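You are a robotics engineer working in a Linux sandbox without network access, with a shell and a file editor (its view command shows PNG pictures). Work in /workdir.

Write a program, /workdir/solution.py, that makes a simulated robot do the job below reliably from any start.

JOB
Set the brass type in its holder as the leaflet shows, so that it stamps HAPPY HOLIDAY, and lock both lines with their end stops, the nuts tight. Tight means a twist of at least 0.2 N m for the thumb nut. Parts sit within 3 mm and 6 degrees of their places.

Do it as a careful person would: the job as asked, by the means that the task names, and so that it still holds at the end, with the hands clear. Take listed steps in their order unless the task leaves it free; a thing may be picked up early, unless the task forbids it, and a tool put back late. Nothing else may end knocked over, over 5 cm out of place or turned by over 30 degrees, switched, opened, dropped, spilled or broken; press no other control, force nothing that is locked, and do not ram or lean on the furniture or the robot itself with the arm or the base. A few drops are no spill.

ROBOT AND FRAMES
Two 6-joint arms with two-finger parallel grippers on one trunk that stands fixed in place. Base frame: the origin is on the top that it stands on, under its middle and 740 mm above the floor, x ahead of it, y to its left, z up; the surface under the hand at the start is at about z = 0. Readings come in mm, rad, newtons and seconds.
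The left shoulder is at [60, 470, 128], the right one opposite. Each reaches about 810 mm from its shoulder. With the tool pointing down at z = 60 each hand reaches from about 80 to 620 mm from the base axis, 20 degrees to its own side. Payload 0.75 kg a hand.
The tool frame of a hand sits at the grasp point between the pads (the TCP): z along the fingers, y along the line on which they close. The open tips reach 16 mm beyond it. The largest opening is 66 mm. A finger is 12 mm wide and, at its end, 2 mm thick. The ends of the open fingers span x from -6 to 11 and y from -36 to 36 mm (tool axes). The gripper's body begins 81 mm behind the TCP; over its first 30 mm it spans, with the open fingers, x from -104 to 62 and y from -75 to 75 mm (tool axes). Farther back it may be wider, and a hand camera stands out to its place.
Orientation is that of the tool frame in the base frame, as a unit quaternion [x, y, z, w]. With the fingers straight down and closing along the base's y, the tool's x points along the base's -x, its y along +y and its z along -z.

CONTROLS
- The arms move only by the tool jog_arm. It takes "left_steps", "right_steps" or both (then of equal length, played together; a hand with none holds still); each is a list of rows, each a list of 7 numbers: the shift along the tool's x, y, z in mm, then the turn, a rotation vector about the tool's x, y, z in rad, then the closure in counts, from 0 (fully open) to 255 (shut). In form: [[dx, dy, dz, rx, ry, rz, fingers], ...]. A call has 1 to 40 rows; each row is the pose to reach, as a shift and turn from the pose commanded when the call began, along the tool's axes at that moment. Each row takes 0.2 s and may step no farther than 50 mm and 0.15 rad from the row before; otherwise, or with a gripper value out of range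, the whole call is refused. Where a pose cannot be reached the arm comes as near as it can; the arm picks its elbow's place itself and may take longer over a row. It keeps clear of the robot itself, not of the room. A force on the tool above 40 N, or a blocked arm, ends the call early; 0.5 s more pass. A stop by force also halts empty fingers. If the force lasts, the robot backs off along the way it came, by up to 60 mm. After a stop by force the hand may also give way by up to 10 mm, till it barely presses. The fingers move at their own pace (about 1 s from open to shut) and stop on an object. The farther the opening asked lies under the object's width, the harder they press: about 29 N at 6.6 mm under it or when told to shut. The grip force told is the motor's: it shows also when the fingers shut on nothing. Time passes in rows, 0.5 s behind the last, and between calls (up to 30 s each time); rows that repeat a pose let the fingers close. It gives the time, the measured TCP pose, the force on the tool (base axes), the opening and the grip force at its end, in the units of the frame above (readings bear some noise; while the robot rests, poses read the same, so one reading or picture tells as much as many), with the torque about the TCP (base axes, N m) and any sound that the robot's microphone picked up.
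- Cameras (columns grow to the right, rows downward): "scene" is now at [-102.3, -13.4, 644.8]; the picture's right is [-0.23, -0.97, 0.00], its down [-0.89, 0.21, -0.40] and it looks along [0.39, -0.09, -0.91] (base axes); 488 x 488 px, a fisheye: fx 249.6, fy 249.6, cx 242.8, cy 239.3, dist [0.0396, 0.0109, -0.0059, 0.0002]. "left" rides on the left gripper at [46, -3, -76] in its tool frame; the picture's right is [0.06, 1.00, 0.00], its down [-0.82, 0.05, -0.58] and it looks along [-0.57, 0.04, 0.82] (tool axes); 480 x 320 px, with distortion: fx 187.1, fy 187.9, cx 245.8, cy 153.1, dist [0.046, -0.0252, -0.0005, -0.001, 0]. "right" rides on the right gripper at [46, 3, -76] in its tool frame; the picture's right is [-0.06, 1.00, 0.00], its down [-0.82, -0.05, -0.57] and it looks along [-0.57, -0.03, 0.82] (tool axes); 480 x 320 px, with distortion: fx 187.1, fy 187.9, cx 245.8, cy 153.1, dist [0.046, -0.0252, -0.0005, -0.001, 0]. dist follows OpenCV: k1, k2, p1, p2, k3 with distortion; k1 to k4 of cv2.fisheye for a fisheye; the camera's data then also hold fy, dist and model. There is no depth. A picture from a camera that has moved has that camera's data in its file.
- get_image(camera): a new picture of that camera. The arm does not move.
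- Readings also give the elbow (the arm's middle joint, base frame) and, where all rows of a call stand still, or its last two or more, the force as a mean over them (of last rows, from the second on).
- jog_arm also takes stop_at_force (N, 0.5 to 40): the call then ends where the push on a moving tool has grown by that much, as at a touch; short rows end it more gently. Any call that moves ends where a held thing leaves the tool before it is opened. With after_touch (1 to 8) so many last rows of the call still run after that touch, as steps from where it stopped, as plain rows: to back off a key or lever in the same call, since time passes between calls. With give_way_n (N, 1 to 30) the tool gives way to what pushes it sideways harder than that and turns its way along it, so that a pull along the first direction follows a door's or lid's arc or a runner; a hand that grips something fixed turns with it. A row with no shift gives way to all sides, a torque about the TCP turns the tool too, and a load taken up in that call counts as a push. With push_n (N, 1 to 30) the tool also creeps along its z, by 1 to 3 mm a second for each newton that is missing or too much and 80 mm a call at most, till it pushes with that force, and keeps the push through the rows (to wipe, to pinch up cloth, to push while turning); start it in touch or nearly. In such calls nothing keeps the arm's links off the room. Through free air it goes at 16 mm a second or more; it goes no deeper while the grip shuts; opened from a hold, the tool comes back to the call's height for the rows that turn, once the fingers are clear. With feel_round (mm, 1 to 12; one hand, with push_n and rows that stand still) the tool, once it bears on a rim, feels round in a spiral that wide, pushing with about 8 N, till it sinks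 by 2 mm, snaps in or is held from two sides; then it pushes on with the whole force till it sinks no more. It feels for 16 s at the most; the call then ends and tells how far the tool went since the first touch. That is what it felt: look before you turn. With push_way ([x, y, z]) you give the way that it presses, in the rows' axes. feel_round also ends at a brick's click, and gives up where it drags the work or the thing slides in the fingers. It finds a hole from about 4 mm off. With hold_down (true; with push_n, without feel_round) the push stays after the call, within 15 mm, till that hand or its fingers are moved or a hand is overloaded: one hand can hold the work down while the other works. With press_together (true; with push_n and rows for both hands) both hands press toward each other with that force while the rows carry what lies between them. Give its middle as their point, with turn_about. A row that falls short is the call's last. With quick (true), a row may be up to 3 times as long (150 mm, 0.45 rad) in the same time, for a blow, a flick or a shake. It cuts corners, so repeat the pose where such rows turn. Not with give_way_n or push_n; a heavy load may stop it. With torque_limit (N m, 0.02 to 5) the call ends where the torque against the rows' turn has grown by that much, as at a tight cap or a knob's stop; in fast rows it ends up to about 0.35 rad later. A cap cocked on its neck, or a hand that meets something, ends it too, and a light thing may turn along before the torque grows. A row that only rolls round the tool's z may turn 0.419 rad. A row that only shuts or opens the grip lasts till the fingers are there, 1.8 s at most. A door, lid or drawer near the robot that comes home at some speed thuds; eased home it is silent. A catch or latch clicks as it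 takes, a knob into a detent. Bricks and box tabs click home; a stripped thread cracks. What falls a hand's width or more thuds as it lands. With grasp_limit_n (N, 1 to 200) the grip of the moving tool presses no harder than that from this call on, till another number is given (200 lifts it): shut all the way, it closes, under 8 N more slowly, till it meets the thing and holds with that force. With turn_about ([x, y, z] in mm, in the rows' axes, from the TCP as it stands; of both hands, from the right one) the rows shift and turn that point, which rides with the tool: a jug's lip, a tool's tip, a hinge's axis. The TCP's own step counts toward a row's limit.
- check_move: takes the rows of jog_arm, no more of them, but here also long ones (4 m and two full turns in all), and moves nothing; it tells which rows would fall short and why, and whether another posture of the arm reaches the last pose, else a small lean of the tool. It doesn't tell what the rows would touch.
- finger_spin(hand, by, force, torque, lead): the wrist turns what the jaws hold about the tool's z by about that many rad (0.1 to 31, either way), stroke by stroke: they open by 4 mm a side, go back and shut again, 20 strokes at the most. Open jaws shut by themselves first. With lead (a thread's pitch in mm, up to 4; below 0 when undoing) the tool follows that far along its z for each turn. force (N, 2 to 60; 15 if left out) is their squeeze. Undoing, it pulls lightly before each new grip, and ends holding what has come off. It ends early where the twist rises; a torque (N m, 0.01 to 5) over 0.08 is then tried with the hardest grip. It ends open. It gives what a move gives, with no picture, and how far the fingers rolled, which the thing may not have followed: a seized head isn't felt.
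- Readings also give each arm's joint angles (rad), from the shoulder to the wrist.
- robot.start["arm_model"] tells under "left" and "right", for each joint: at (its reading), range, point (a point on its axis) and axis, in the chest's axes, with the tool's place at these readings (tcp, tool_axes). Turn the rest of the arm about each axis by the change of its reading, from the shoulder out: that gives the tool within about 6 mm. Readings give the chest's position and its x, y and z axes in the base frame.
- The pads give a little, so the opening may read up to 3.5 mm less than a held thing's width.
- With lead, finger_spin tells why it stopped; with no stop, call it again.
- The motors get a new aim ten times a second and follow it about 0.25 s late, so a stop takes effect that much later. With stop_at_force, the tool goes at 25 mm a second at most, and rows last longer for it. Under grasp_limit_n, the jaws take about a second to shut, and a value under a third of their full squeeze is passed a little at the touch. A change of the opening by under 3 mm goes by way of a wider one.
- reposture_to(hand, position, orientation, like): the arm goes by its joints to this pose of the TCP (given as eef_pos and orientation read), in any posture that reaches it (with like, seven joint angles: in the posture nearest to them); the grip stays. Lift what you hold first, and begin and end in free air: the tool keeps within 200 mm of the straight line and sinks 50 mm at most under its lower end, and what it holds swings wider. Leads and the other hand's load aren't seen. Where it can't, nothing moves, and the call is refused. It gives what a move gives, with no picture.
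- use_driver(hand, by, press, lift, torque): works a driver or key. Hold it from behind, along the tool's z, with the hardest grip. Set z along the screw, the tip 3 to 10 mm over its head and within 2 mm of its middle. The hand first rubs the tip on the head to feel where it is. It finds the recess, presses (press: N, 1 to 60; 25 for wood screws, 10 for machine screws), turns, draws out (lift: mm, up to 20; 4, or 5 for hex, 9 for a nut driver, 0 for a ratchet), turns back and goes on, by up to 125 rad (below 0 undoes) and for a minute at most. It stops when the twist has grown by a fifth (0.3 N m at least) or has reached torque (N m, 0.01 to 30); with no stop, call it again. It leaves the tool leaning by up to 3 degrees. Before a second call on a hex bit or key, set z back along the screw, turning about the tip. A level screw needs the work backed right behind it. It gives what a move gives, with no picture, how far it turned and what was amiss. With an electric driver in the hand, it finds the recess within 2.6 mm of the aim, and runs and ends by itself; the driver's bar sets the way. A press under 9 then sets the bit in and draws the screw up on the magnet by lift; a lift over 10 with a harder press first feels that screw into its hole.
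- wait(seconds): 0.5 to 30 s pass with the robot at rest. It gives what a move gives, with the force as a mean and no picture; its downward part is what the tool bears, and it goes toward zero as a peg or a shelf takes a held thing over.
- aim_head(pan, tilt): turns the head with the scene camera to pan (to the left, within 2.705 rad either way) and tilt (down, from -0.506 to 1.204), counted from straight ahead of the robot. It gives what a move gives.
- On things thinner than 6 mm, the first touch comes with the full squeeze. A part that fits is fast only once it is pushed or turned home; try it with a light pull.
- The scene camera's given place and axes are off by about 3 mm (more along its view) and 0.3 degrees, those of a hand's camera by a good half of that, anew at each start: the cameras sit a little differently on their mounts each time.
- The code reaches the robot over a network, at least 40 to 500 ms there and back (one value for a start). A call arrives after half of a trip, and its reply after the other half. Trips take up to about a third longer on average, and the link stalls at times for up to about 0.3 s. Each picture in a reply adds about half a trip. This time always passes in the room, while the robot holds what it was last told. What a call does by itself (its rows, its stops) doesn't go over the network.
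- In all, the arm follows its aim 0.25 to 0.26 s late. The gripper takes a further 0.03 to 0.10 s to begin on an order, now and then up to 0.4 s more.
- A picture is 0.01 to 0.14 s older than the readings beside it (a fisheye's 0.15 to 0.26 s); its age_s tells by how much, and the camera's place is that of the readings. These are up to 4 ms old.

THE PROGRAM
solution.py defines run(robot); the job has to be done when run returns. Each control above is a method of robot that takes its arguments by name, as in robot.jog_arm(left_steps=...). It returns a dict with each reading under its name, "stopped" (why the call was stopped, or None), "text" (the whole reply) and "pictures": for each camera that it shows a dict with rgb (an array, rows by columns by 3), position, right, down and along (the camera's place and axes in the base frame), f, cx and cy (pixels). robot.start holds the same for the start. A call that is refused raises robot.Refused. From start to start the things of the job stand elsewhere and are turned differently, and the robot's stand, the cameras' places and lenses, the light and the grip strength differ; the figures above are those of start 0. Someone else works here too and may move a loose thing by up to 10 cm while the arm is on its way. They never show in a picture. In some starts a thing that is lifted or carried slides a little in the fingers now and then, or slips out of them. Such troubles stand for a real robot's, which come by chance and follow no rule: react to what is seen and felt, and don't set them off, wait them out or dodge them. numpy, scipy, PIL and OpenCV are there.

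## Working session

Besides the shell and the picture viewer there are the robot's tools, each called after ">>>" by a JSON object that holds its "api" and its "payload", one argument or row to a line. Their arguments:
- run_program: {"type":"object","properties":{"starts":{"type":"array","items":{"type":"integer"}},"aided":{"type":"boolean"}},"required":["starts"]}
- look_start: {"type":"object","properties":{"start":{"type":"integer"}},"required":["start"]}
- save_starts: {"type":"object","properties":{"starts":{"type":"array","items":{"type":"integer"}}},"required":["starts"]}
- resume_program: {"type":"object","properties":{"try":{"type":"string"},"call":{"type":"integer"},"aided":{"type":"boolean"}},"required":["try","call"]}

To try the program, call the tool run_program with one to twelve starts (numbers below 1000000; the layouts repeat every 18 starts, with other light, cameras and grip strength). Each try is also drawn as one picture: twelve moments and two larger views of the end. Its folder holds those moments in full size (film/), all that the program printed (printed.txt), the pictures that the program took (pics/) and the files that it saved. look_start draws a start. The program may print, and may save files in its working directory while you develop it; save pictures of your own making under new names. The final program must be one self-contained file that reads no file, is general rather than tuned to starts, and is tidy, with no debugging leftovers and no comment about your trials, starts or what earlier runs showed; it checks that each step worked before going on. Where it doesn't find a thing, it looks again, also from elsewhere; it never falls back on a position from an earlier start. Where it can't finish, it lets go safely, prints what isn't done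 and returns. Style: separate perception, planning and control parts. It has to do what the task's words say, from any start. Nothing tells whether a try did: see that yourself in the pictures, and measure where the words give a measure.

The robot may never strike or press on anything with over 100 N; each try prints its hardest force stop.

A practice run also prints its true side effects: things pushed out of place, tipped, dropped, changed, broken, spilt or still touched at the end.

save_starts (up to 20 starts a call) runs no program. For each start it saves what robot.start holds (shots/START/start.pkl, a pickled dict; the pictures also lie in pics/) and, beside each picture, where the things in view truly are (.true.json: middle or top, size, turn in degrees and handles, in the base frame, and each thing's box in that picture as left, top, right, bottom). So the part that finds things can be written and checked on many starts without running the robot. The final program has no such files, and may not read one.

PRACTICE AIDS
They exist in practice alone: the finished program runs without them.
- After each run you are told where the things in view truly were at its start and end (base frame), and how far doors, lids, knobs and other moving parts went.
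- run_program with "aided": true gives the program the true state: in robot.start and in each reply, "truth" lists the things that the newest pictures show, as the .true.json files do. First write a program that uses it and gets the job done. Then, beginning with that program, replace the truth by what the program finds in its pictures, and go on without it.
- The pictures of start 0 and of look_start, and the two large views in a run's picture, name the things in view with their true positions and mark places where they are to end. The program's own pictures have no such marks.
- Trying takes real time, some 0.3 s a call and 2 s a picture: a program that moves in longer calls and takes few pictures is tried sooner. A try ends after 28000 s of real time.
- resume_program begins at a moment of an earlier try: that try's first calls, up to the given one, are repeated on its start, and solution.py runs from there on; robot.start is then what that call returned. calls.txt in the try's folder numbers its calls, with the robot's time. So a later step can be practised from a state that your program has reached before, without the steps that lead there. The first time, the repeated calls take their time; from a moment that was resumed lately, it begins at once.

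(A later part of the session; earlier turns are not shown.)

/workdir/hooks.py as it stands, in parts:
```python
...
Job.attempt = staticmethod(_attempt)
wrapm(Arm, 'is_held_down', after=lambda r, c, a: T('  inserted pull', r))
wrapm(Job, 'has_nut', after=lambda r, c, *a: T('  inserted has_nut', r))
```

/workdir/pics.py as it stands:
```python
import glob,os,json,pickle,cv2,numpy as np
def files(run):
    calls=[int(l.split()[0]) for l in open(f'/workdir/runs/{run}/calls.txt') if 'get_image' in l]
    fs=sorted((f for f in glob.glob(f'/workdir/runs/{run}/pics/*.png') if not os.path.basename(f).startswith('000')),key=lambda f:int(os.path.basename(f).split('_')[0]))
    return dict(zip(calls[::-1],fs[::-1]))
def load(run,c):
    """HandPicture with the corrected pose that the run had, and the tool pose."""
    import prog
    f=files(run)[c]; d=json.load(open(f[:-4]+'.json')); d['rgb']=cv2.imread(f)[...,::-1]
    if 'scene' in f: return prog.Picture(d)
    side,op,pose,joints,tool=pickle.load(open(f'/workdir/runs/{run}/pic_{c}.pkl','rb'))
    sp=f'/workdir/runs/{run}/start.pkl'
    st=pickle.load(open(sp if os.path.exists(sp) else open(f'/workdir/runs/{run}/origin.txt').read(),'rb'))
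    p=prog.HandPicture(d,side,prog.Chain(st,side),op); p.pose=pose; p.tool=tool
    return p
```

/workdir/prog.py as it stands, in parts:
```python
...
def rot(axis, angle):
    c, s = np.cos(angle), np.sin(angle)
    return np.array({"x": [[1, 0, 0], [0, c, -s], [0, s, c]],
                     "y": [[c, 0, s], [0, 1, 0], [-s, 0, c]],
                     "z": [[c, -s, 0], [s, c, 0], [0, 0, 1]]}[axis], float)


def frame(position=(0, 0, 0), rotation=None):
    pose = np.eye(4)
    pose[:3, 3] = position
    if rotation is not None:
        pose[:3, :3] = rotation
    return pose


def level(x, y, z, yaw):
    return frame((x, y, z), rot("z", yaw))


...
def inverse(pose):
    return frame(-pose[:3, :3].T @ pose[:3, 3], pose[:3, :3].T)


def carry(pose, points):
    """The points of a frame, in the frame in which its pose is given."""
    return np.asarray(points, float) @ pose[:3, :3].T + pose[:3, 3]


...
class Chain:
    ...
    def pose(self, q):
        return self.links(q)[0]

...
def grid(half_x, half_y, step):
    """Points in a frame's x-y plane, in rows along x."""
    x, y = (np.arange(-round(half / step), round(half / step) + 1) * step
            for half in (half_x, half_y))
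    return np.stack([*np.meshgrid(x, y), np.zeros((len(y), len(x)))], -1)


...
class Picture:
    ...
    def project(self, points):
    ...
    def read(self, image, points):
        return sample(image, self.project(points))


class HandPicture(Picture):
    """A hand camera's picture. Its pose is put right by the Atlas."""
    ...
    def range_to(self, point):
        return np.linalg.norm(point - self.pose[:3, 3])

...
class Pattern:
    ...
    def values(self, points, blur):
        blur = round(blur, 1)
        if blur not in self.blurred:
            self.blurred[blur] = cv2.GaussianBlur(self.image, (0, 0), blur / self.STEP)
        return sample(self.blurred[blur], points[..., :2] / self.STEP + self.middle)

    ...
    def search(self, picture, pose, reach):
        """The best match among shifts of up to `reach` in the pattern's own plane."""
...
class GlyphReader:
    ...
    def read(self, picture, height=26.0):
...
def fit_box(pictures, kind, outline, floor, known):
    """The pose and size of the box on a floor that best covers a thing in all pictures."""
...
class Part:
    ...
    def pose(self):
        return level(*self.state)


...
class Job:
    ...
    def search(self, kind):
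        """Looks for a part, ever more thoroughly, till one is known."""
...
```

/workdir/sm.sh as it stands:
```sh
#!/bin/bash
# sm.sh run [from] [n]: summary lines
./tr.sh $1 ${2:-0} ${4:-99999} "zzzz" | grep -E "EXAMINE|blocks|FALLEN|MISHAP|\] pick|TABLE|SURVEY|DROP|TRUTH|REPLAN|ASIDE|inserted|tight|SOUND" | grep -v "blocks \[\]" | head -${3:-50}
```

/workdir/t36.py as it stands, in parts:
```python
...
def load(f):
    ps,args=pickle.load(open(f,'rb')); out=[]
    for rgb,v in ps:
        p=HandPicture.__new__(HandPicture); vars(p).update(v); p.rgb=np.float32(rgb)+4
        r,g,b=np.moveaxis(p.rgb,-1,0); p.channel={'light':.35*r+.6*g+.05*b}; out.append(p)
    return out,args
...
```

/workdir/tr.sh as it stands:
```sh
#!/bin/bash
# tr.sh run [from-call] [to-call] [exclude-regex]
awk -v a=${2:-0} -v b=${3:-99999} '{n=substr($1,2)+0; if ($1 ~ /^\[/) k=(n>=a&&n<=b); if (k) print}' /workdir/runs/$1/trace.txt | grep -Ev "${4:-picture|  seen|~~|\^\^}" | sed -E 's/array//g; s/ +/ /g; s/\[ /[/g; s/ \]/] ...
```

```bash
cd /workdir; for s in 1 2 5 14 15 16; do ./tr.sh 022_start$s | grep -B3 "pull" | grep -E "go z|pull" | sed -E 's/\[[0-9]+ [0-9]+s\] //; s/ F .*//; s/miss \[(\S+ \S+) (\S+)\].*/\2/' | tr '\n' ';' | sed 's/inserted pull//g; s/go z//g'; echo; done; for s in 3 4 9; do echo == $s; W=210 ./sm.sh 022_start$s 0 42 | grep -v "blocks\|tight False" | sed 's/\(\.[0-9][0-9]\)[0-9]*/\1/g'; done
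```

```text
 41.0 -4.07; 50.8 5.14; True; 41.6 -3.35; 51.7 0.27; False; 42.0 -4.98; 53.7 -0.4; False; 42.0 -3.04; 50.8 4.16; True;
 41.0 -4.87; 51.1 2.86; False; 41.9 -5.3; 53.9 0.7; False; 41.9 -5.37; 53.8 -1.41; False; 41.9 -2.85; 50.2 4.82; True; 41.8 -5.43; 53.3 0.69; False; 41.8 -3.03; 50.4 4.75; True;
 43.4 -4.15; 53.5 0.; False; 41.3 -2.39; 49.6 4.91; True; 41.0 -3.94; 49.4 4.91; True;
 41.7 -4.7; 51.4 -0.99; False; 41.7 1.75; 48.2 -0.76; False; 41.0 -3.93; 50.7 4.27; True; 42.4 -2.76; 50.9 4.68; True;
 43.8 0.26; 50.2 0.91; False; 43.2 -2.35; 51.1 4.53; True; 42.3 -3.4; 51.1 3.92; True;
 43.0 -1.19; 51.2 1.2; False; 42.5 -4.08; 52.0 3.99; True; 41.7 0.38; 48.4 0.39; False; 41.5 -3.95; 51.1 4.39; True;
== 3
[9 27s] TABLE parts unexplained 20
[9 27s] TRUTH []
[80 295s] SURVEY parts **AADEHHILNOPPYYnnss unexplained []
[85 306s] pick right O standing [312.7 -301.5 23.] yaw -150 way 180 0 0 gap 7 cost 0.0 final
[99 341s] DROP O holder [271.76 54.71]
[102 354s] pick left L standing [404.5 87.8 23.] yaw -72 way 0 0 2 gap 7 cost 0.0 final
[113 378s] MISHAP the left arm stopped: stopped in row 10 (left hand): the held thing left the tool; the commanded pose is now the measured one
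[119 391s] pick right I standing [190.7 -173.2 23.] yaw 56 way 0 0 4 gap 7 cost 0.0 relay [100. 60. 23.] yaw 120
[132 421s] DROP I table [500. -360.]
[134 430s] pick left D standing [463.3 247.8 22.8] yaw 94 way 0 0 0 gap 7 cost 0.0 final
[144 454s] DROP D table [460. 200.]
[147 456s] pick left stop standing [209.6 11.2 9.8] yaw 9 way 0 0 0 gap 7 cost 0.0 final
[160 483s] DROP stop table [140. 160.]
[163 486s] pick left nut standing [183.1 206.5 12.] yaw -0 way 300 0 0 gap 7 cost 0.0 final
[176 516s] DROP nut table [120. 220.]
[183 532s] TABLE parts HPE*NYAYPH*nAs unexplained [('block', ([592., -422.])), ('block', ([406., 42.])), ('block', ([212., 50.])), ('block', ([442., 120.])), ('block', ([152., 250.])), ('stop', ([570., -643.]))
[183 532s] TRUTH [('o', [213.0, 50.0, 9.0], 90, -159.0), ('l', [408.0, 42.0, 11.0], 90, -16.0), ('i', [598.0, -427.0, 5.0], 90, -169.0), ('d', [448.0, 121.0, 9.0], 90, -102.0), ('stop', [140.0, 150.0, 5.0], 180
[242 754s] TABLE parts HPE*NYAYPH*nAsns unexplained [('block', ([592., -422.])), ('block', ([406., 42.])), ('block', ([212., 50.])), ('block', ([442., 120.]))]
[242 754s] TRUTH [('o', [213.0, 50.0, 9.0], 90, -159.0), ('l', [408.0, 42.0, 11.0], 90, -16.0), ('i', [598.0, -427.0, 5.0], 90, -169.0), ('d', [448.0, 121.0, 9.0], 90, -102.0), ('stop', [140.0, 150.0, 5.0], 180
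[281 909s] FALLEN 3 [590.1 -424.9 8.5] yaw -76 [21.9 22.7 8.5] [1.3 1.3 0.73 0.8]
[281 909s] EXAMINE [590.13 -424.94 23. 0.]
[281 909s] MISHAP no way to bring O to its place
[286 922s] TABLE parts HPE*NYAYPH*nAsns unexplained [('block', ([592., -422.])), ('block', ([406., 42.])), ('block', ([212., 50.])), ('block', ([444., 120.]))]
[286 922s] TRUTH [('o', [213.0, 50.0, 9.0], 90, -159.0), ('l', [408.0, 42.0, 11.0], 90, -16.0), ('i', [598.0, -427.0, 5.0], 90, -169.0), ('d', [448.0, 121.0, 9.0], 90, -102.0), ('stop', [140.0, 150.0, 5.0], 180
[329 1089s] TABLE parts HPE*NYAYPH*nAsns unexplained [('block', ([592., -422.])), ('block', ([406., 42.])), ('block', ([212., 50.])), ('block', ([442., 120.]))]
[329 1089s] TRUTH [('o', [213.0, 50.0, 9.0], 90, -159.0), ('l', [408.0, 42.0, 11.0], 90, -16.0), ('d', [448.0, 121.0, 9.0], 90, -102.0), ('stop', [140.0, 150.0, 5.0], 180, 165.0)]
[367 1239s] FALLEN 3 [590.2 -425. 8.3] yaw 13 [22.9 22. 8.3] [1.3 0.76 0.77 1.3]
[367 1239s] EXAMINE [590.21 -425.04 23. 0.]
[367 1239s] MISHAP no way to bring O to its place
[372 1253s] TABLE parts HPE*NYAYPH*nAsns unexplained [('block', ([592., -422.])), ('block', ([406., 42.])), ('block', ([212., 50.])), ('block', ([442., 120.])), ('stop', ([576., -656.]))]
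[372 1253s] TRUTH [('o', [213.0, 50.0, 9.0], 90, -159.0), ('l', [408.0, 42.0, 11.0], 90, -16.0), ('i', [598.0, -427.0, 5.0], 90, -169.0), ('d', [448.0, 121.0, 9.0], 90, -102.0), ('stop', [140.0, 150.0, 5.0], 18
[415 1419s] TABLE parts HPE*NYAYPH*nAsns unexplained [('block', ([592., -422.])), ('block', ([406., 42.])), ('block', ([212., 50.])), ('block', ([444., 120.]))]
[415 1419s] TRUTH [('o', [213.0, 50.0, 9.0], 90, -159.0), ('l', [408.0, 42.0, 11.0], 90, -16.0), ('d', [448.0, 121.0, 9.0], 90, -102.0), ('stop', [140.0, 150.0, 5.0], 180, 165.0)]
[453 1571s] FALLEN 3 [590.2 -425. 8.6] yaw 13 [22.7 21.8 8.6] [1.3 0.78 0.84 1.3]
[453 1571s] EXAMINE [590.16 -425.01 23. 0.]
[453 1571s] MISHAP no way to bring O to its place
[458 1585s] TABLE parts HPE*NYAYPH*nAsns unexplained [('block', ([592., -422.])), ('block', ([406., 42.])), ('block', ([212., 50.])), ('block', ([444., 120.]))]
[458 1585s] TRUTH [('o', [213.0, 50.0, 9.0], 90, -159.0), ('l', [408.0, 42.0, 11.0], 90, -16.0), ('i', [598.0, -427.0, 5.0], 90, -169.0), ('d', [448.0, 121.0, 9.0], 90, -102.0), ('stop', [140.0, 150.0, 5.0], 18
[502 1753s] TABLE parts HPE*NYAYPH*nAsns unexplained [('block', ([592., -422.])), ('block', ([406., 42.])), ('block', ([212., 50.])), ('block', ([444., 120.]))]
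== 4
[9 27s] TABLE parts unexplained 20
[9 27s] TRUTH [('o', [436.0, -173.0, 9.0], 90, 155.0)]
[89 350s] SURVEY parts **AADEHHILNPPYYnnss unexplained [('block', ([432., -172.]))]
[89 350s] pick left L standing [441.1 250.4 23.] yaw 19 way 0 0 2 gap 7 cost 0.0 final
[102 382s] DROP L table [440. 360.]
[105 384s] pick left I standing [239. 99.2 23.] yaw -144 way 0 0 4 gap 7 cost 0.0 final
[119 423s] DROP I table [500. 400.]
[122 425s] pick left D standing [157.7 324.3 23.] yaw 95 way 180 0 0 gap 7 cost 0.0 final
[135 457s] DROP D tray [354.26 469.65]
[138 460s] pick left stop standing [175.5 156.2 10.] yaw -63 way 0 0 0 gap 7 cost 0.0 final
[149 488s] DROP stop table [440. 360.]
[152 491s] pick left nut standing [94. 141.6 11.9] yaw 0 way 270 0 0 gap 7 cost 0.0 final
[167 528s] DROP nut table [460. 440.]
[172 538s] TABLE parts HEHANYYA*P*Pns unexplained [('block', ([434., -172.])), ('block', ([462., 392.])), ('block', ([442., 410.])), ('stop', ([438., 364.]))]
[172 538s] TRUTH [('o', [436.0, -173.0, 9.0], 90, 155.0), ('l', [456.0, 380.0, 7.0], 90, 111.0), ('i', [472.0, 401.0, 5.0], 90, 44.0), ('stop', [436.0, 362.0, 11.0], 90, -46.0)]
[202 660s] TABLE parts HEHANYYA*P*Pnsn unexplained [('block', ([432., -172.])), ('block', ([462., 392.])), ('stop', ([438., 364.])), ('stop', ([89., 372.]))]
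[202 660s] TRUTH [('o', [436.0, -173.0, 9.0], 90, 155.0), ('l', [456.0, 380.0, 7.0], 90, 111.0), ('i', [472.0, 401.0, 5.0], 90, 44.0), ('stop', [436.0, 362.0, 11.0], 90, -46.0)]
[250 826s] FALLEN 5 [434.3 -177.7 18.4] yaw -26 [21.2 21.6 18.4] [3.35 0.82 0.87 1.01]
[250 826s] EXAMINE [434.29 -177.68 23. 0.]
[250 826s] pick right block lying [434.3 -177.7 18.4] yaw -26 way 0 36 0 gap 7 cost 3.0 relay [440. -256.3 14.7] yaw 90
[274 882s] pick right O standing [437. -249.9 23.] yaw 91 way 0 0 0 gap 7 cost 0.0 relay [220. 20. 23.] yaw 60
[296 931s] pick left O standing [219.2 20.1 23.] yaw -120 way 0 0 0 gap 7 cost 0.0 final
[317 976s] inserted -0.71
[328 999s] TABLE parts HEHANYYA*P*Pnsn unexplained [('block', ([462., 392.])), ('stop', ([438., 364.]))]
[328 999s] TRUTH [('stop', [436.0, 362.0, 11.0], 90, -46.0)]
[340 1042s] EXAMINE [462. 392. 23. 0.]
[573 1824s] MISHAP no way to bring L to its place
[577 1833s] TABLE parts HEHANYYA*P*Pnsn unexplained [('block', ([462., 392.])), ('stop', ([441., 366.])), ('stop', ([17., 375.]))]
[577 1833s] TRUTH [('l', [456.0, 380.0, 7.0], 90, 111.0), ('i', [472.0, 401.0, 5.0], 90, 44.0), ('stop', [436.0, 362.0, 11.0], 90, -46.0)]
[609 1928s] TABLE parts HEHANYYA*P*Pnsn unexplained [('block', ([462., 392.])), ('stop', ([438., 364.])), ('stop', ([20., 371.]))]
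[609 1928s] TRUTH [('l', [456.0, 380.0, 7.0], 90, 111.0), ('i', [472.0, 401.0, 5.0], 90, 44.0), ('stop', [436.0, 362.0, 11.0], 90, -46.0)]
[636 2007s] EXAMINE [462. 392. 23. 0.]
[636 2007s] MISHAP no way to bring L to its place
[640 2019s] TABLE parts HEHANYYA*P*Pnsn unexplained [('block', ([462., 392.])), ('stop', ([438., 364.]))]
[640 2019s] TRUTH [('l', [456.0, 380.0, 7.0], 90, 111.0), ('i', [472.0, 401.0, 5.0], 90, 44.0), ('stop', [436.0, 362.0, 11.0], 90, -46.0)]
[662 2099s] TABLE parts HEHANYYA*P*Pnsn unexplained [('block', ([462., 392.])), ('stop', ([438., 364.]))]
[662 2099s] TRUTH [('l', [456.0, 380.0, 7.0], 90, 111.0), ('i', [472.0, 401.0, 5.0], 90, 44.0), ('stop', [436.0, 362.0, 11.0], 90, -46.0)]
[674 2143s] EXAMINE [462. 392. 23. 0.]
[674 2143s] MISHAP no way to bring L to its place
[678 2155s] TABLE parts HEHANYYA*P*Pnsn unexplained [('block', ([462., 392.])), ('stop', ([438., 364.]))]
== 9
[9 26s] TABLE parts unexplained 20
[9 26s] TRUTH []
[79 287s] SURVEY parts **AADEHHILNOPPYYnnss unexplained []
[81 287s] pick left O standing [452.3 27.5 22.9] yaw 2 way 0 -12 0 gap 7 cost 1.0 final
[95 314s] DROP O holder [398.15 133.23]
[96 317s] pick left L standing [490.4 233.9 23.] yaw 109 way 0 0 2 gap 7 cost 0.0 final
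[110 354s] DROP L table [220. 140.]
[113 356s] pick left I standing [138.9 55. 23.1] yaw -16 way 0 0 4 gap 7 cost 0.0 final
[126 383s] DROP I tray [373.66 373.86]
[127 385s] pick left D standing [458.3 318.6 23.1] yaw 98 way 0 0 0 gap 7 cost 0.0 final
[140 426s] DROP D table [140. 140.]
[143 429s] pick left stop standing [266.6 32.6 10.] yaw -68 way 0 0 0 gap 7 cost 0.0 final
[153 451s] DROP stop table [120. 180.]
[156 453s] pick left nut standing [283.4 220.2 12.] yaw 0 way 300 0 0 gap 7 cost 0.0 final
[165 479s] DROP nut table [200. 180.]
[170 492s] TABLE parts EHPNYAA*YPH*ns unexplained [('block', ([486., 144.])), ('block', ([196., 190.])), ('block', ([56., 206.])), ('block', ([92., 208.])), ('stop', ([114., 184.]))]
[170 492s] TRUTH [('o', [484.0, 136.0, 9.0], 90, 85.0), ('l', [57.0, 201.0, 7.0], 90, 121.0), ('i', [368.0, 364.0, 17.0], 32, 80.0), ('d', [92.0, 203.0, 11.0], 90, -113.0)]
[208 607s] TABLE parts EHPNYAA*YPH*nss unexplained [('block', ([488., 144.])), ('block', ([196., 190.])), ('block', ([56., 206.])), ('block', ([92., 210.]))]
[208 607s] TRUTH [('o', [484.0, 136.0, 9.0], 90, 85.0), ('l', [57.0, 201.0, 7.0], 90, 121.0), ('i', [368.0, 364.0, 17.0], 32, 80.0), ('d', [92.0, 203.0, 11.0], 90, -113.0)]
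[248 740s] FALLEN 4 [488.3 134.5 16.8] yaw 176 [21. 22.6 16.8] [2.3 0.64 1.3 0.9]
[248 740s] EXAMINE [488.27 134.55 23. 0.]
[248 740s] pick left block lying [488.3 134.5 16.8] yaw 176 way 180 -42 0 gap 7 cost 3.5 relay [480. 234.8 14.3] yaw -90
[264 780s] pick left O standing [482.6 228.7 23.] yaw -89 way 0 0 0 gap 7 cost 0.0 final
[281 824s] inserted -0.37
[292 846s] TABLE parts EHPNYAA*YPH*nss unexplained [('block', ([196., 190.])), ('block', ([56., 206.])), ('block', ([92., 208.]))]
[292 846s] TRUTH [('l', [57.0, 201.0, 7.0], 90, 121.0), ('i', [368.0, 364.0, 17.0], 32, 80.0), ('d', [92.0, 203.0, 11.0], 90, -113.0)]
[338 1004s] FALLEN 5 [198.8 181.2 21.5] yaw 68 [11.8 20.4 21.5] [1.2 0.79 1.02 0.93]
[338 1004s] EXAMINE [198.83 181.22 23. 0.]
[338 1004s] pick left block lying [198.8 181.2 21.5] yaw 68 way 0 36 0 gap 7 cost 3.0 relay [250.1 157.4 12.6] yaw -120
[364 1079s] TABLE parts EHPNYAA*YPH*nssn unexplained [('block', ([56., 206.])), ('block', ([92., 210.])), ('stop', ([619., -603.]))]
[364 1079s] TRUTH [('l', [57.0, 201.0, 7.0], 90, 121.0), ('i', [368.0, 364.0, 17.0], 32, 80.0), ('d', [92.0, 203.0, 11.0], 90, -113.0)]
[405 1211s] FALLEN 5 [60.5 201.2 13.9] yaw -21 [21.1 21.6 13.9] [2.6 1.12 0.79 0.86]
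[405 1211s] EXAMINE [60.48 201.21 23. 0.]
[407 1211s] pick left block lying [60.5 201.2 13.9] yaw -21 way 0 -24 0 gap 2.5 cost 7.0 relay [260. 100. 13.9] yaw -60
[435 1281s] TABLE parts EHPNYAA*YPH*nssn unexplained [('block', ([256., 108.])), ('block', ([92., 210.])), ('stop', ([597., -588.]))]
[435 1281s] TRUTH [('l', [257.0, 102.0, 7.0], 90, 95.0), ('d', [92.0, 203.0, 11.0], 90, -113.0)]
[465 1394s] FALLEN 5 [259.6 101.7 14.1] yaw -60 [20.7 21.7 14.1] [2.16 1.02 0.99 0.82]
[465 1394s] EXAMINE [259.61 101.72 23. 0.]
```

```bash
cd /workdir; W=200 ./sm.sh 022_start9 465 24 | grep -v "tight False" | sed 's/\(\.[0-9][0-9]\)[0-9]*/\1/g'; echo; W=170 ./sm.sh 022_start0 0 150 | grep -v "blocks\|tight False\|TABLE\|EXAMINE" | sed 's/\(\.[0-9][0-9]\)[0-9]*/\1/g'
```

```text
[465 1394s] FALLEN 5 [259.6 101.7 14.1] yaw -60 [20.7 21.7 14.1] [2.16 1.02 0.99 0.82]
[465 1394s] EXAMINE [259.61 101.72 23. 0.]
[467 1394s] pick left block lying [259.6 101.7 14.1] yaw -60 way 0 36 0 gap 7 cost 3.0 relay [226. 70.4 13.6] yaw -120
[489 1439s] pick left L standing [223.5 67.7 23.] yaw -120 way 0 0 2 gap 7 cost 0.0 final
[510 1478s] inserted 0.04
[521 1500s] TABLE parts EHPNYAA*YPH*nssn unexplained [('block', ([92., 210.])), ('stop', ([604., -590.]))]
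[521 1500s] TRUTH [('i', [368.0, 364.0, 17.0], 32, 80.0), ('d', [92.0, 203.0, 11.0], 90, -113.0)]
[533 1540s] blocks [('block', '[95.1 201.8 15.] yaw -23', ([25., 19.]))]
[554 1613s] FALLEN 5 [95.3 202.3 21.8] yaw -22 [20.8 16.6 21.8] [2.47 0.98 0.76 0.88]
[554 1613s] EXAMINE [95.27 202.33 23. 0.]
[556 1613s] pick left block lying [95.3 202.3 21.8] yaw -22 way 0 36 0 gap 7 cost 3.0 relay [57.1 189.8 15.] yaw -150
[566 1640s] ASIDE
[590 1702s] TABLE parts EHPNYAA*YPH*nssn unexplained [('block', ([36., 186.])), ('stop', ([622., -606.]))]
[590 1702s] TRUTH [('d', [36.0, 180.0, 11.0], 90, 120.0)]
[602 1742s] blocks [('block', '[39.4 180. 15.] yaw 31', ([24., 19.]))]
[623 1813s] FALLEN 5 [39.1 180.2 21.4] yaw -149 [21.2 16.2 21.4] [2.21 1.04 1.02 0.94]
[623 1813s] EXAMINE [39.07 180.23 23. 0.]
[625 1813s] pick left block lying [39.1 180.2 21.4] yaw -149 way 0 36 0 gap 7 cost 3.0 relay [56.7 129.6 15.2] yaw -150
[648 1868s] TABLE parts EHPNYAA*YPH*nssnD unexplained [('stop', ([599., -590.]))]
[648 1868s] TRUTH []
[670 1941s] blocks [('block', '[373.3 367.2 15.] yaw -11', ([25., 9.]))]
[675 1954s] MISHAP no way to bring I to its place
[679 1965s] TABLE parts EHPNYAA*YPH*nssnDI unexplained []
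[679 1965s] TRUTH [('i', [368.0, 364.0, 17.0], 32, 80.0)]

[9 27s] TRUTH []
[101 350s] SURVEY parts **AADEHHILNOPPYYnnss unexplained []
[105 366s] pick right O standing [369.5 -113.4 23.] yaw -34 way 180 0 0 gap 7 cost 0.0 final
[117 402s] DROP O tray [203.57 -214.97]
[123 425s] pick left L standing [369.5 75.6 23.] yaw -29 way 0 -12 2 gap 7 cost 1.0 final
[136 466s] DROP L table [340. 420.]
[142 479s] pick right I standing [20.1 -239.4 23.] yaw -164 way 180 0 4 gap 7 cost 0.0 final
[155 515s] DROP I table [360. 0.]
[161 537s] pick left D standing [142. 19.7 22.9] yaw -93 way 0 0 0 gap 7 cost 3.0 final
[172 567s] DROP D holder [254.11 56.07]
[178 593s] pick right stop standing [-53.9 -109.4 10.] yaw 22 way 180 12 22 gap 7 cost 4.7 relay [100. 80. 10.] yaw 150
[191 632s] DROP stop table [320. -340.]
[197 650s] pick left nut standing [28.5 132. 11.7] yaw -0 way 330 0 0 gap 7 cost 0.0 final
[207 679s] DROP nut table [340. -20.]
[214 696s] TRUTH [('o', [118.0, -183.0, 9.0], 90, -144.0), ('i', [322.0, -38.0, 5.0], 90, 121.0), ('d', [252.0, 51.0, 28.0], 26, 118.0)]
[248 799s] pick right D standing [246.3 52.2 37.7] yaw 120 way 0 0 0 gap 7 cost 0.0 relay [120. 20. 23.] yaw 90
[274 855s] TRUTH [('o', [118.0, -183.0, 9.0], 90, -144.0), ('i', [322.0, -38.0, 5.0], 90, 121.0)]
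[308 985s] FALLEN 5 [118. -182.8 16.6] yaw -65 [21.9 21.4 16.6] [2.46 0.97 0.86 0.86]
[310 985s] pick right block lying [118. -182.8 16.6] yaw -65 way 0 36 0 gap 7 cost 3.0 relay [107.2 -252.5 14.7] yaw 120
[332 1042s] pick right O standing [106.5 -245.6 23.] yaw -60 way 180 0 0 gap 7 cost 0.0 final
[346 1074s] inserted 0.19
[357 1096s] pick left L standing [353.6 414.1 23.] yaw 129 way 0 0 2 gap 7 cost 0.0 final
[377 1148s] inserted 2.36
[389 1173s] TRUTH [('i', [322.0, -38.0, 5.0], 90, 121.0)]
[442 1394s] FALLEN 5 [322.6 -36.5 9.8] yaw 32 [22.7 20.7 9.8] [1.01 0.82 0.75 0.62]
[443 1394s] pick left block lying [322.6 -36.5 9.8] yaw 32 way 0 0 0 gap 7 cost 0.0 relay [120. -40. 9.8] yaw -30
[480 1501s] TRUTH [('i', [121.0, -40.0, 5.0], 90, 59.0)]
[512 1610s] FALLEN 4 [121.6 -40.4 10.1] yaw 149 [21.6 19.9 10.1] [1.3 1.15 1.14 0.86]
[514 1610s] pick left block lying [121.6 -40.4 10.1] yaw 149 way 90 0 0 gap 7 cost 0.0 relay [120. -100. 10.1] yaw -150
[552 1715s] TRUTH [('i', [120.0, -102.0, 5.0], 90, 119.0)]
[584 1819s] FALLEN 4 [119.8 -102. 9.3] yaw 118 [21.3 21. 9.3] [1.3 0.83 0.99 0.97]
[589 1834s] pick right block lying [119.8 -102. 9.3] yaw 118 way 0 0 0 gap 7 cost 0.0 relay [120. -40. 9.3] yaw 60
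[625 1926s] TRUTH [('i', [121.0, -39.0, 5.0], 90, 59.0)]
[657 2033s] FALLEN 4 [121.4 -39.7 9.9] yaw 149 [21.6 20.3 9.9] [1.3 1.21 1.12 0.89]
[659 2033s] pick left block lying [121.4 -39.7 9.9] yaw 149 way 90 0 0 gap 7 cost 0.0 relay [120. -100. 9.9] yaw -150
[697 2140s] TRUTH [('i', [120.0, -99.0, 5.0], 90, 119.0)]
[729 2248s] FALLEN 4 [120.1 -99.6 9.2] yaw 121 [21.4 21.1 9.2] [1.3 0.8 0.99 1.03]
[734 2263s] pick right block lying [120.1 -99.6 9.2] yaw 121 way 0 0 0 gap 7 cost 0.0 relay [120. 80. 9.2] yaw 60
[775 2373s] TRUTH [('i', [122.0, 80.0, 5.0], 90, 59.0)]
[814 2501s] FALLEN 5 [121.7 80.3 9.9] yaw -119 [20.7 21.7 9.9] [1.51 1.08 1.11 0.78]
[816 2501s] pick left block lying [121.7 80.3 9.9] yaw -119 way 90 0 0 gap 7 cost 0.0 relay [120. -40. 9.9] yaw -30
[855 2612s] TRUTH [('i', [121.0, -42.0, 5.0], 90, 149.0)]
[887 2722s] FALLEN 4 [120. -42.3 9.] yaw 149 [21.3 21.1 9.] [1.3 0.79 1.2 0.85]
[889 2722s] pick left block lying [120. -42.3 9.] yaw 149 way 90 0 0 gap 7 cost 0.0 relay [120. -100. 9.] yaw -150
[927 2826s] TRUTH [('i', [120.0, -100.0, 5.0], 90, -151.0)]
[959 2934s] FALLEN 4 [119.5 -100.5 9.7] yaw 31 [20.8 21.9 9.7] [1.34 1.3 0.75 1.18]
[961 2934s] pick left block lying [119.5 -100.5 9.7] yaw 31 way 0 28 0 gap 7 cost 2.3 relay [43.9 -233.3 12.9] yaw -120
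[986 3003s] pick right I standing [42.2 -237.4 23.1] yaw -120 way 180 0 4 gap 7 cost 0.0 final
[998 3032s] MISHAP the right arm stopped: stopped in row 14 (right hand): the held thing left the tool; the commanded pose is now the measured one
[1008 3052s] TRUTH []
[1017 3068s] pick right I standing [96. -138.6 23.] yaw -107 way 180 0 4 gap 7 cost 0.0 final
[1038 3109s] inserted 0.22
[1049 3132s] pick left D standing [121.4 14.6 22.7] yaw 88 way 180 0 0 gap 7 cost 0.0 final
[1067 3181s] inserted -0.45
[1085 3228s] pick left stop standing [-49.5 92.9 10.] yaw 48 way 0 36 0 gap 7 cost 6.0 relay [100. 120. 10.] yaw 30
[1111 3284s] pick left stop standing [101.4 119.8 10.] yaw -150 way 0 0 0 gap 7 cost 0.0 final
[1121 3312s] MISHAP the left arm stopped: stopped in row 9 (left hand): the held thing left the tool; the commanded pose is now the measured one
[1130 3330s] TRUTH [('stop', [102.0, 119.0, 11.0], 90, 30.0)]
[1154 3400s] pick right stop standing [333.4 -358.1 10.] yaw -61 way 0 0 0 gap 7 cost 0.0 relay [100. -80. 10.] yaw 60
[1183 3471s] pick left stop standing [96.7 -81.1 10.] yaw -120 way 180 24 0 gap 7 cost 5.0 final
[1205 3524s] inserted -0.08
[1212 3531s] pick left nut standing [345.6 -23.5 11.8] yaw -0 way 300 0 0 gap 7 cost 0.0 final
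[1224 3564s] inserted None
[1224 3564s] ASIDE
[1242 3600s] inserted has_nut False
[1244 3600s] pick left nut standing [120.5 40.9 12.] yaw -30 way 300 0 0 gap 7 cost 0.0 final
```

```bash
cd /workdir; ./tr.sh 022_start4 328 345 "  seen" | cut -c1-150; python3 - <<'E'
import pics,cv2,numpy as np,glob
def im(run,c):
    fs=pics.files(run); k=min(fs,key=lambda k:abs(k-c)+1000*('scene' in fs[k])); i=cv2.imread(fs[k]); cv2.putText(i,'%s %d'%(run,k),(5,20),0,.6,(0,0,255),2); return i
ims=[im('022_start4',340),im('022_start4',636),im('022_start9',670),im('022_start9',675),im('022_start3',260),im('022_start3',281)]
cv2.imwrite('v/a.png',np.vstack([np.hstack(ims[:3]),np.hstack(ims[3:])]))
E
```

```text
[328 999s] TABLE parts HEHANYYA*P*Pnsn unexplained [('block', ([462., 392.])), ('stop', ([438., 364.]))]
[328 999s] TRUTH [('stop', [436.0, 362.0, 11.0], 90, -46.0)]
[330 1006s] picture left [463. 391.8 92.7] yaw 180
[330 1006s] mark nut 0.95 (([0.39, 0.02]), '0.0')
[330 1006s] mark nut 0.95 (([0.39, 0.02]), '0.0')
[333 1016s] picture left [463.1 392.1 92.1] yaw 60
[333 1016s] mark nut 0.90 (([0.09, -0.31]), '0.0')
[333 1016s] mark nut 0.90 (([0.09, -0.32]), '0.0')
[335 1026s] picture left [437.5 363.9 77.3] yaw 150
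[335 1026s] mark nut 0.95 (([0.57, 0.06]), '0.0')
[335 1026s] mark nut 0.95 (([0.57, 0.06]), '0.0')
[338 1037s] picture left [439.2 363.7 76.3] yaw -90
[338 1037s] mark nut 0.93 (([0.5 , -0.14]), '0.0')
[338 1037s] mark nut 0.93 (([0.5 , -0.14]), '0.0')
[340 1042s] picture left [452.3 410.7 85.1] yaw -60
[340 1042s] mark nut 0.89 (([0.09, 0.54]), '0.0')
[340 1042s] mark nut 0.89 (([0.09, 0.54]), '0.0')
[340 1042s] blocks []
[340 1042s] EXAMINE [462. 392. 23. 0.]
[342 1050s] picture left [360.5 121.6 86.6] yaw -150
[342 1050s] blocks []
[344 1055s] picture left [360.6 207.5 85.4] yaw 150
[344 1055s] blocks []
```

View /workdir/v/a.png

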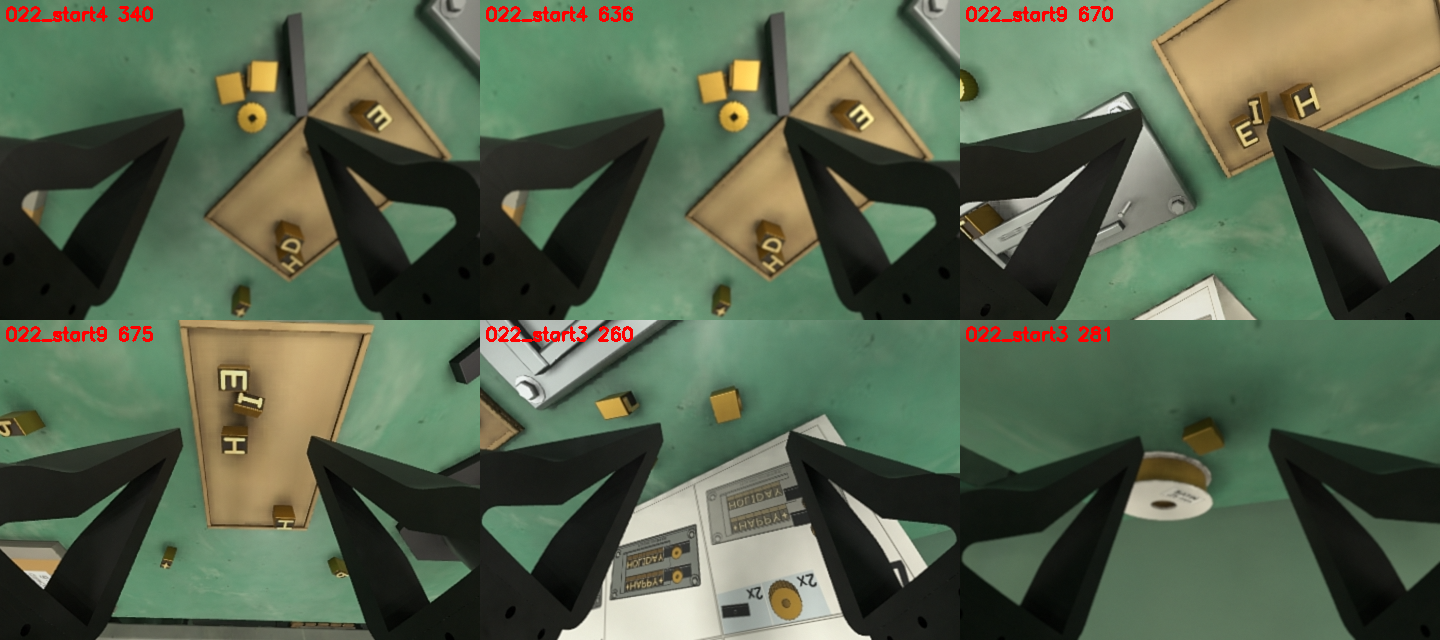

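```bash
cd /workdir; cat > t50.py <<'E'
import glob,re,sys
for r in sorted(sum((glob.glob('runs/%s_start*'%b) for b in sys.argv[1:]),[])):
    L=open(r+'/trace.txt').read().split('\n'); pk=None
    for i,l in enumerate(L):
        if '] pick ' in l: pk=l
        if 'MISHAP' in l and ('left the tool' in l or 'slipped out' in l):
            t0=int(l.split()[1][:-2]); kind=pk.split()[4]; tr=next((m for m in L[i:] if 'TRUTH' in m),'').split('TRUTH')[-1]
            seq=[]; t1=None
            for m in L[i+1:]:
                if '] pick ' in m: seq.append(m.split()[4][0]+('' if 'standing' in m else '~')+('!' if 'final' in m else ''))
                if 'MISHAP' in m: seq.append('X')
                if 'inserted' in m and re.search(r'inserted -?\d',m): t1=int(m.split()[1][:-2]); break
            print(r[5:],kind,re.sub(r'\s+',' ',re.search(r'\[[^\]]*\] yaw',pk[12:])[0][:-4]),'took',t1 and t1-t0,' '.join(seq)[:40],tr.replace('.0','')[:90])
E
python3 t50.py 015 016 017 018 019 021 022
```

```text
Traceback (most recent call last):
  File "/workdir/t50.py", line 3, in <module>
    L=open(r+'/trace.txt').read().split('\n'); pk=None
      ~~~~^^^^^^^^^^^^^^^^
FileNotFoundError: [Errno 2] No such file or directory: 'runs/015_start0/trace.txt'
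```

```bash
cd /workdir; sed -i "s#    L=open(r+'/trace.txt')#    if not glob.glob(r+'/trace.txt'): continue\n    L=open(r+'/trace.txt')#" t50.py; python3 t50.py 014 015 016 017 018 019 020 021 022 2>&1 | cut -c1-170
```

```text
014_start1 H [405.2 316.7 28.2] took 121 H! 
014_start1 A [481.4 58.9 23. ] took 198 A A! 
014_start1 D [456.5 342.8 23. ] took None X X X X X X X X X X X X X X X X X X X X  
014_start12 Y [220.3 -20.5 23. ] took 145 Y! 
014_start2 I [ 189.2 -219. 23.2] took None I! X X X X X X X X X X X X X X X X X X X 
016_start10 L [472.1 207. 23. ] took 369 I! D! s! n O!  [('i', [187, -231, 5], 90, 113)]
016_start11 L [389.6 84.8 23. ] took None I D! X s! n! X n b~ X  [('o', [295, 153, 24], 180, 95), ('l', [396, 114, 11], 90, -21), ('i', [10, -188, 5], 90,
016_start11 D [ 87.7 160.1 22.9] took None s! n! X n b~ X  [('o', [295, 153, 24], 180, 95), ('l', [396, 114, 11], 90, -21), ('i', [10, -188, 5], 90,
016_start3 L [475.6 329.7 23. ] took None L~ L~ L~ L~ b~ L~ L~  [('l', [409, 225, 12], 166, -22)]
017_start8 O [349.5 -11.8 22.9] took None L! I! D! s! n!  [('o', [380, -24, 9], 90, -51), ('i', [248, -235, 10], 90, -93), ('d', [357, -10, 9], 90,
019_start19 stop [249.6 -9.9 10. ] took 397 s! X s!  []
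019_start19 stop [274.6 -19.6 10. ] took 216 s!  []
019_start32 O [259.9 58.1 23. ] took 150 O!  []
019_start32 stop [237.8 159.9 10. ] took 170 s!  [('stop', [226, 117, 5], 180, 124)]
021_start33 P [154.6 332.9 23. ] took 767 b~ b~ b~ P!  [('p', [178, 364, 12], 180, 82)]
021_start33 stop [74.3 72. 10. ] took 133 s!  []
021_start44 H [270.9 307.6 28. ] took 1251 b~ b~ b~ b~ b~ H H!  [('h', [382, 278, 12], 180, 100)]
022_start0 I [ 42.2 -237.4 23.1] took 77 I!  []
022_start0 stop [101.4 119.8 10. ] took 212 s s!  [('stop', [102, 119, 11], 90, 30)]
022_start14 nut [ 66.9 145.7 12. ] took 471 n! X n! b~ b~ b~ X n!  [('nut', [27, 147, 6], 180, 105)]
022_start14 nut [ 23.4 147.9 12. ] took 393 n! b~ b~ b~ X n!  [('nut', [29, 153, 6], 180, 109)]
022_start3 L [404.5 87.8 23. ] took None I D! s! n! X X X X X X X X X  [('o', [213, 50, 9], 90, -159), ('l', [408, 42, 11], 90, -16), ('i', [598, -427, 5], 90, 
```

```bash
cd /workdir; for s in 44 33; do W=190 ./sm.sh 021_start$s 0 200 | grep -E "FALLEN|lying|TRUTH \[\(|MISHAP|ASIDE" | sed 's/\(\.[0-9][0-9]\)[0-9]*/\1/g'; echo; done; ls runs/022_start0 | grep fallen; python3 - <<'E'
import pickle,cv2,numpy as np
from prog import *
def loadf(f):
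    ps,a=pickle.load(open(f,'rb')); out=[]
    for rgb,v in ps:
        p=HandPicture.__new__(HandPicture); vars(p).update(v); p.rgb=np.float32(rgb)+4; out.append(p)
    return out,a
rows=[]
for c in (442,512,584,814):
    ps,a=loadf(f'runs/022_start0/fallen_{c}.pkl'); row=[]
    for p in ps:
        u,v=p.project(np.r_[a[1][0][:2,3],5]).round().astype(int); im=np.pad(p.rgb-4,((50,50),(50,50),(0,0)))[v:v+100,u:u+100]
        row.append(cv2.resize(np.uint8(255*(im/255)**.7)[...,::-1],None,fx=2.6,fy=2.6,interpolation=cv2.INTER_CUBIC))
    while len(row)<5: row.append(row[0]*0)
    rows.append(np.hstack(row))
cv2.imwrite('v/a.png',np.vstack(rows))
E
```

```text
[352 844s] MISHAP the left arm stopped: stopped in row 15 (left hand): the held thing left the tool; the commanded pose is now the measured one
[361 863s] TRUTH [('h', [382.0, 278.0, 12.0], 180, 100.0)]
[382 932s] TRUTH [('h', [382.0, 278.0, 12.0], 180, 100.0)]
[412 1053s] FALLEN 4 [382. 279. 22.3] yaw 99 [16.8 20.9 22.3] [0.84 0.7 0.74 1.3]
[413 1053s] pick left block lying [382. 279. 22.3] yaw 99 way 90 12 0 gap 7 cost 1.0 relay [140. -40. 22.3] yaw -60
[453 1166s] TRUTH [('h', [141.0, -42.0, 12.0], 180, -60.0)]
[488 1275s] FALLEN 5 [141.6 -40.5 22.7] yaw 119 [15. 21.6 22.7] [0.87 0.72 1.05 0.98]
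[490 1275s] pick left block lying [141.6 -40.5 22.7] yaw 119 way 180 0 1 gap 7 cost 0.0 relay [380. 40. 22.7] yaw 150
[522 1353s] TRUTH [('h', [380.0, 37.0, 12.0], 180, -30.0)]
[550 1482s] FALLEN 5 [381. 38.2 22.1] yaw 149 [16.1 21.2 22.1] [0.75 0.72 0.98 0.84]
[550 1482s] pick left block lying [381. 38.2 22.1] yaw 149 way 0 36 0 gap 7 cost 3.0 relay [359.6 100. 12.8] yaw 0
[580 1566s] TRUTH [('h', [369.0, 97.0, 9.0], 90, 179.0)]
[605 1678s] FALLEN 5 [368.3 98.6 15.7] yaw -0 [20.5 21.3 15.7] [2.56 0.97 0.93 0.78]
[606 1678s] pick left block lying [368.3 98.6 15.7] yaw -0 way 0 0 0 gap 7 cost 0.0 relay [140. -40. 15.7] yaw -60
[645 1780s] TRUTH [('h', [139.0, -41.0, 9.0], 90, 120.0)]
[688 1922s] FALLEN 5 [139.6 -38.7 17.3] yaw -61 [20.3 21. 17.3] [2.45 1.02 0.93 0.75]
[693 1934s] pick right block lying [139.6 -38.7 17.3] yaw -61 way 0 36 0 gap 7 cost 3.0 relay [107.6 6.8 14.] yaw 120

[200 521s] MISHAP the left arm stopped: stopped in row 11 (left hand): the held thing left the tool; the commanded pose is now the measured one
[208 535s] TRUTH [('p', [178.0, 364.0, 12.0], 180, 82.0)]
[239 631s] TRUTH [('p', [178.0, 364.0, 12.0], 180, 82.0)]
[272 689s] FALLEN 3 [182.8 362.2 21.7] yaw 83 [15. 21.3 21.7] [1.3 1.3 0.81 0.89]
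[274 689s] pick left block lying [182.8 362.2 21.7] yaw 83 way -90 24 0 gap 7 cost 2.0 relay [380. -20. 21.7] yaw -90
[309 804s] TRUTH [('p', [376.0, -19.0, 12.0], 180, -90.0)]
[339 940s] FALLEN 4 [378.9 -20.4 23.] yaw 92 [13. 21.1 23.] [0.74 0.96 0.75 1.3]
[339 940s] pick left block lying [378.9 -20.4 23.] yaw 92 way 0 36 0 gap 7 cost 3.0 relay [380. -58.5 12.9] yaw -90
[376 1056s] TRUTH [('p', [379.0, -69.0, 8.0], 90, 105.0)]
[403 1175s] FALLEN 4 [381.2 -69.8 14.5] yaw -90 [20.6 21.1 14.5] [1.93 1.3 0.89 0.9]
[403 1175s] pick right block lying [381.2 -69.8 14.5] yaw -90 way 0 36 0 gap 7 cost 3.0 relay [380. -152.5 13.7] yaw 90
[572 1534s] MISHAP L is not between the fingers as it should be
[600 1609s] MISHAP L is not between the fingers as it should be
[860 2163s] MISHAP the left arm stopped: stopped in row 10 (left hand): the held thing left the tool; the commanded pose is now the measured one

fallen_308.pkl
fallen_442.pkl
fallen_512.pkl
fallen_584.pkl
fallen_657.pkl
fallen_729.pkl
fallen_814.pkl
fallen_887.pkl
fallen_959.pkl
```

View /workdir/v/a.png

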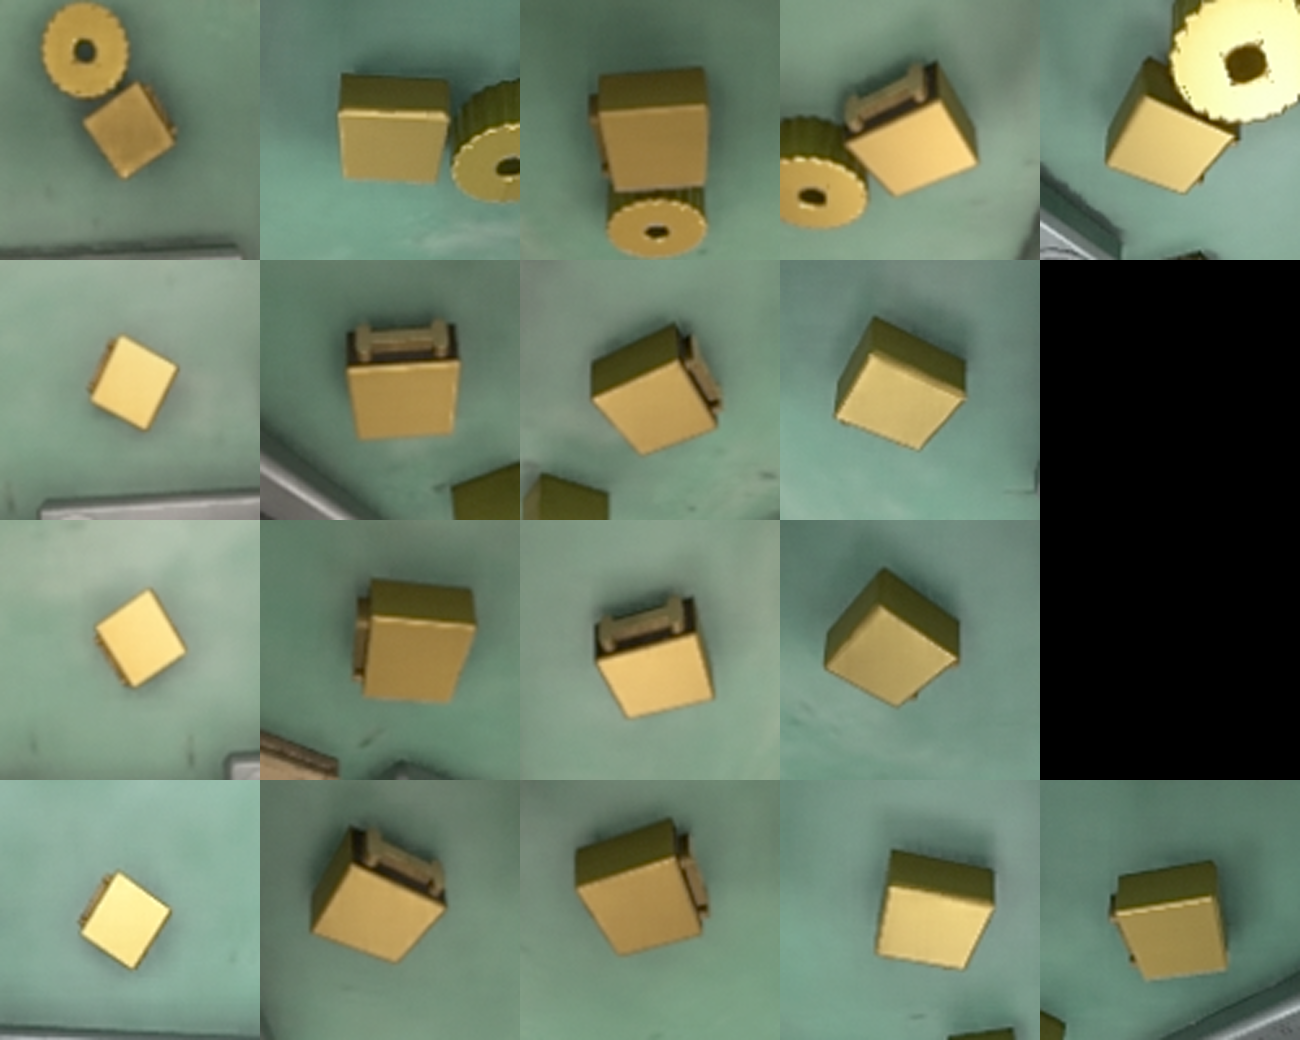

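```bash
cd /workdir; cat > t51.py <<'E'
import pickle,cv2,numpy as np,glob,sys
from prog import *
np.set_printoptions(suppress=True,precision=2,linewidth=200,floatmode='fixed',sign=' ')
def loadf(f):
    ps,a=pickle.load(open(f,'rb')); out=[]
    for rgb,v in ps:
        p=HandPicture.__new__(HandPicture); vars(p).update(v); p.rgb=np.float32(rgb)+4; r,g,b=np.moveaxis(p.rgb,-1,0); p.channel={'light':.35*r+.6*g+.05*b}; out.append(p)
    return out,a
if __name__=='__main__':
    try: boxes=pickle.load(open('boxes.pkl','rb'))
    except Exception: boxes={}
    for f in sorted(glob.glob('runs/*/fallen_*.pkl')):
        if f not in boxes:
            try:
                ps,a=loadf(f); boxes[f]=fit_box(ps,*a) if a[0]=='block' else None
            except Exception as e: boxes[f]=None
    pickle.dump(boxes,open('boxes.pkl','wb')); print(len(boxes),sum(b is not None for b in boxes.values()))
E
time python3 t51.py
cat > t52.py <<'E'
from t51 import *
boxes=pickle.load(open('boxes.pkl','rb')); rows=[]
for f,b in boxes.items():
    if b is None: continue
    ps,a=loadf(f); pose,size=b; row=[]
    for t in range(4):
        P=pose@level(0,0,0,t*np.pi/2); s=size[[1,0,2]] if t%2 else size
        side=P@frame((s[0]/2,0,-s[2]/2),rot('y',np.pi/2))
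        fac=lambda p: carry(inverse(side),p.pose[:3,3])[2]/p.range_to(side[:3,3])
        p=max(ps,key=fac); g=grid(15,15,1)[...,[1,0,2]]*(s[2]/30,s[1]/30,1)
        im=np.uint8(255*np.clip((p.read(p.rgb,carry(side,g))-4)/200,0,1)**.6)[...,::-1]
        row.append(im*np.uint8(fac(p)>.35))
    r=cv2.resize(np.hstack(row),None,fx=1.5,fy=1.5); r=np.pad(r,((2,2),(22,4),(0,0))); cv2.putText(r,str(len(rows)),(0,25),0,.4,(255,255,255),1); rows.append(r)
while len(rows)%6: rows.append(rows[0]*0)
cv2.imwrite('v/a.png',np.vstack([np.hstack(rows[i:i+6]) for i in range(0,len(rows),6)]))
E
python3 t52.py
```

```text
58 53
real	0m35.182s
user	0m34.984s
sys	0m0.281s
```

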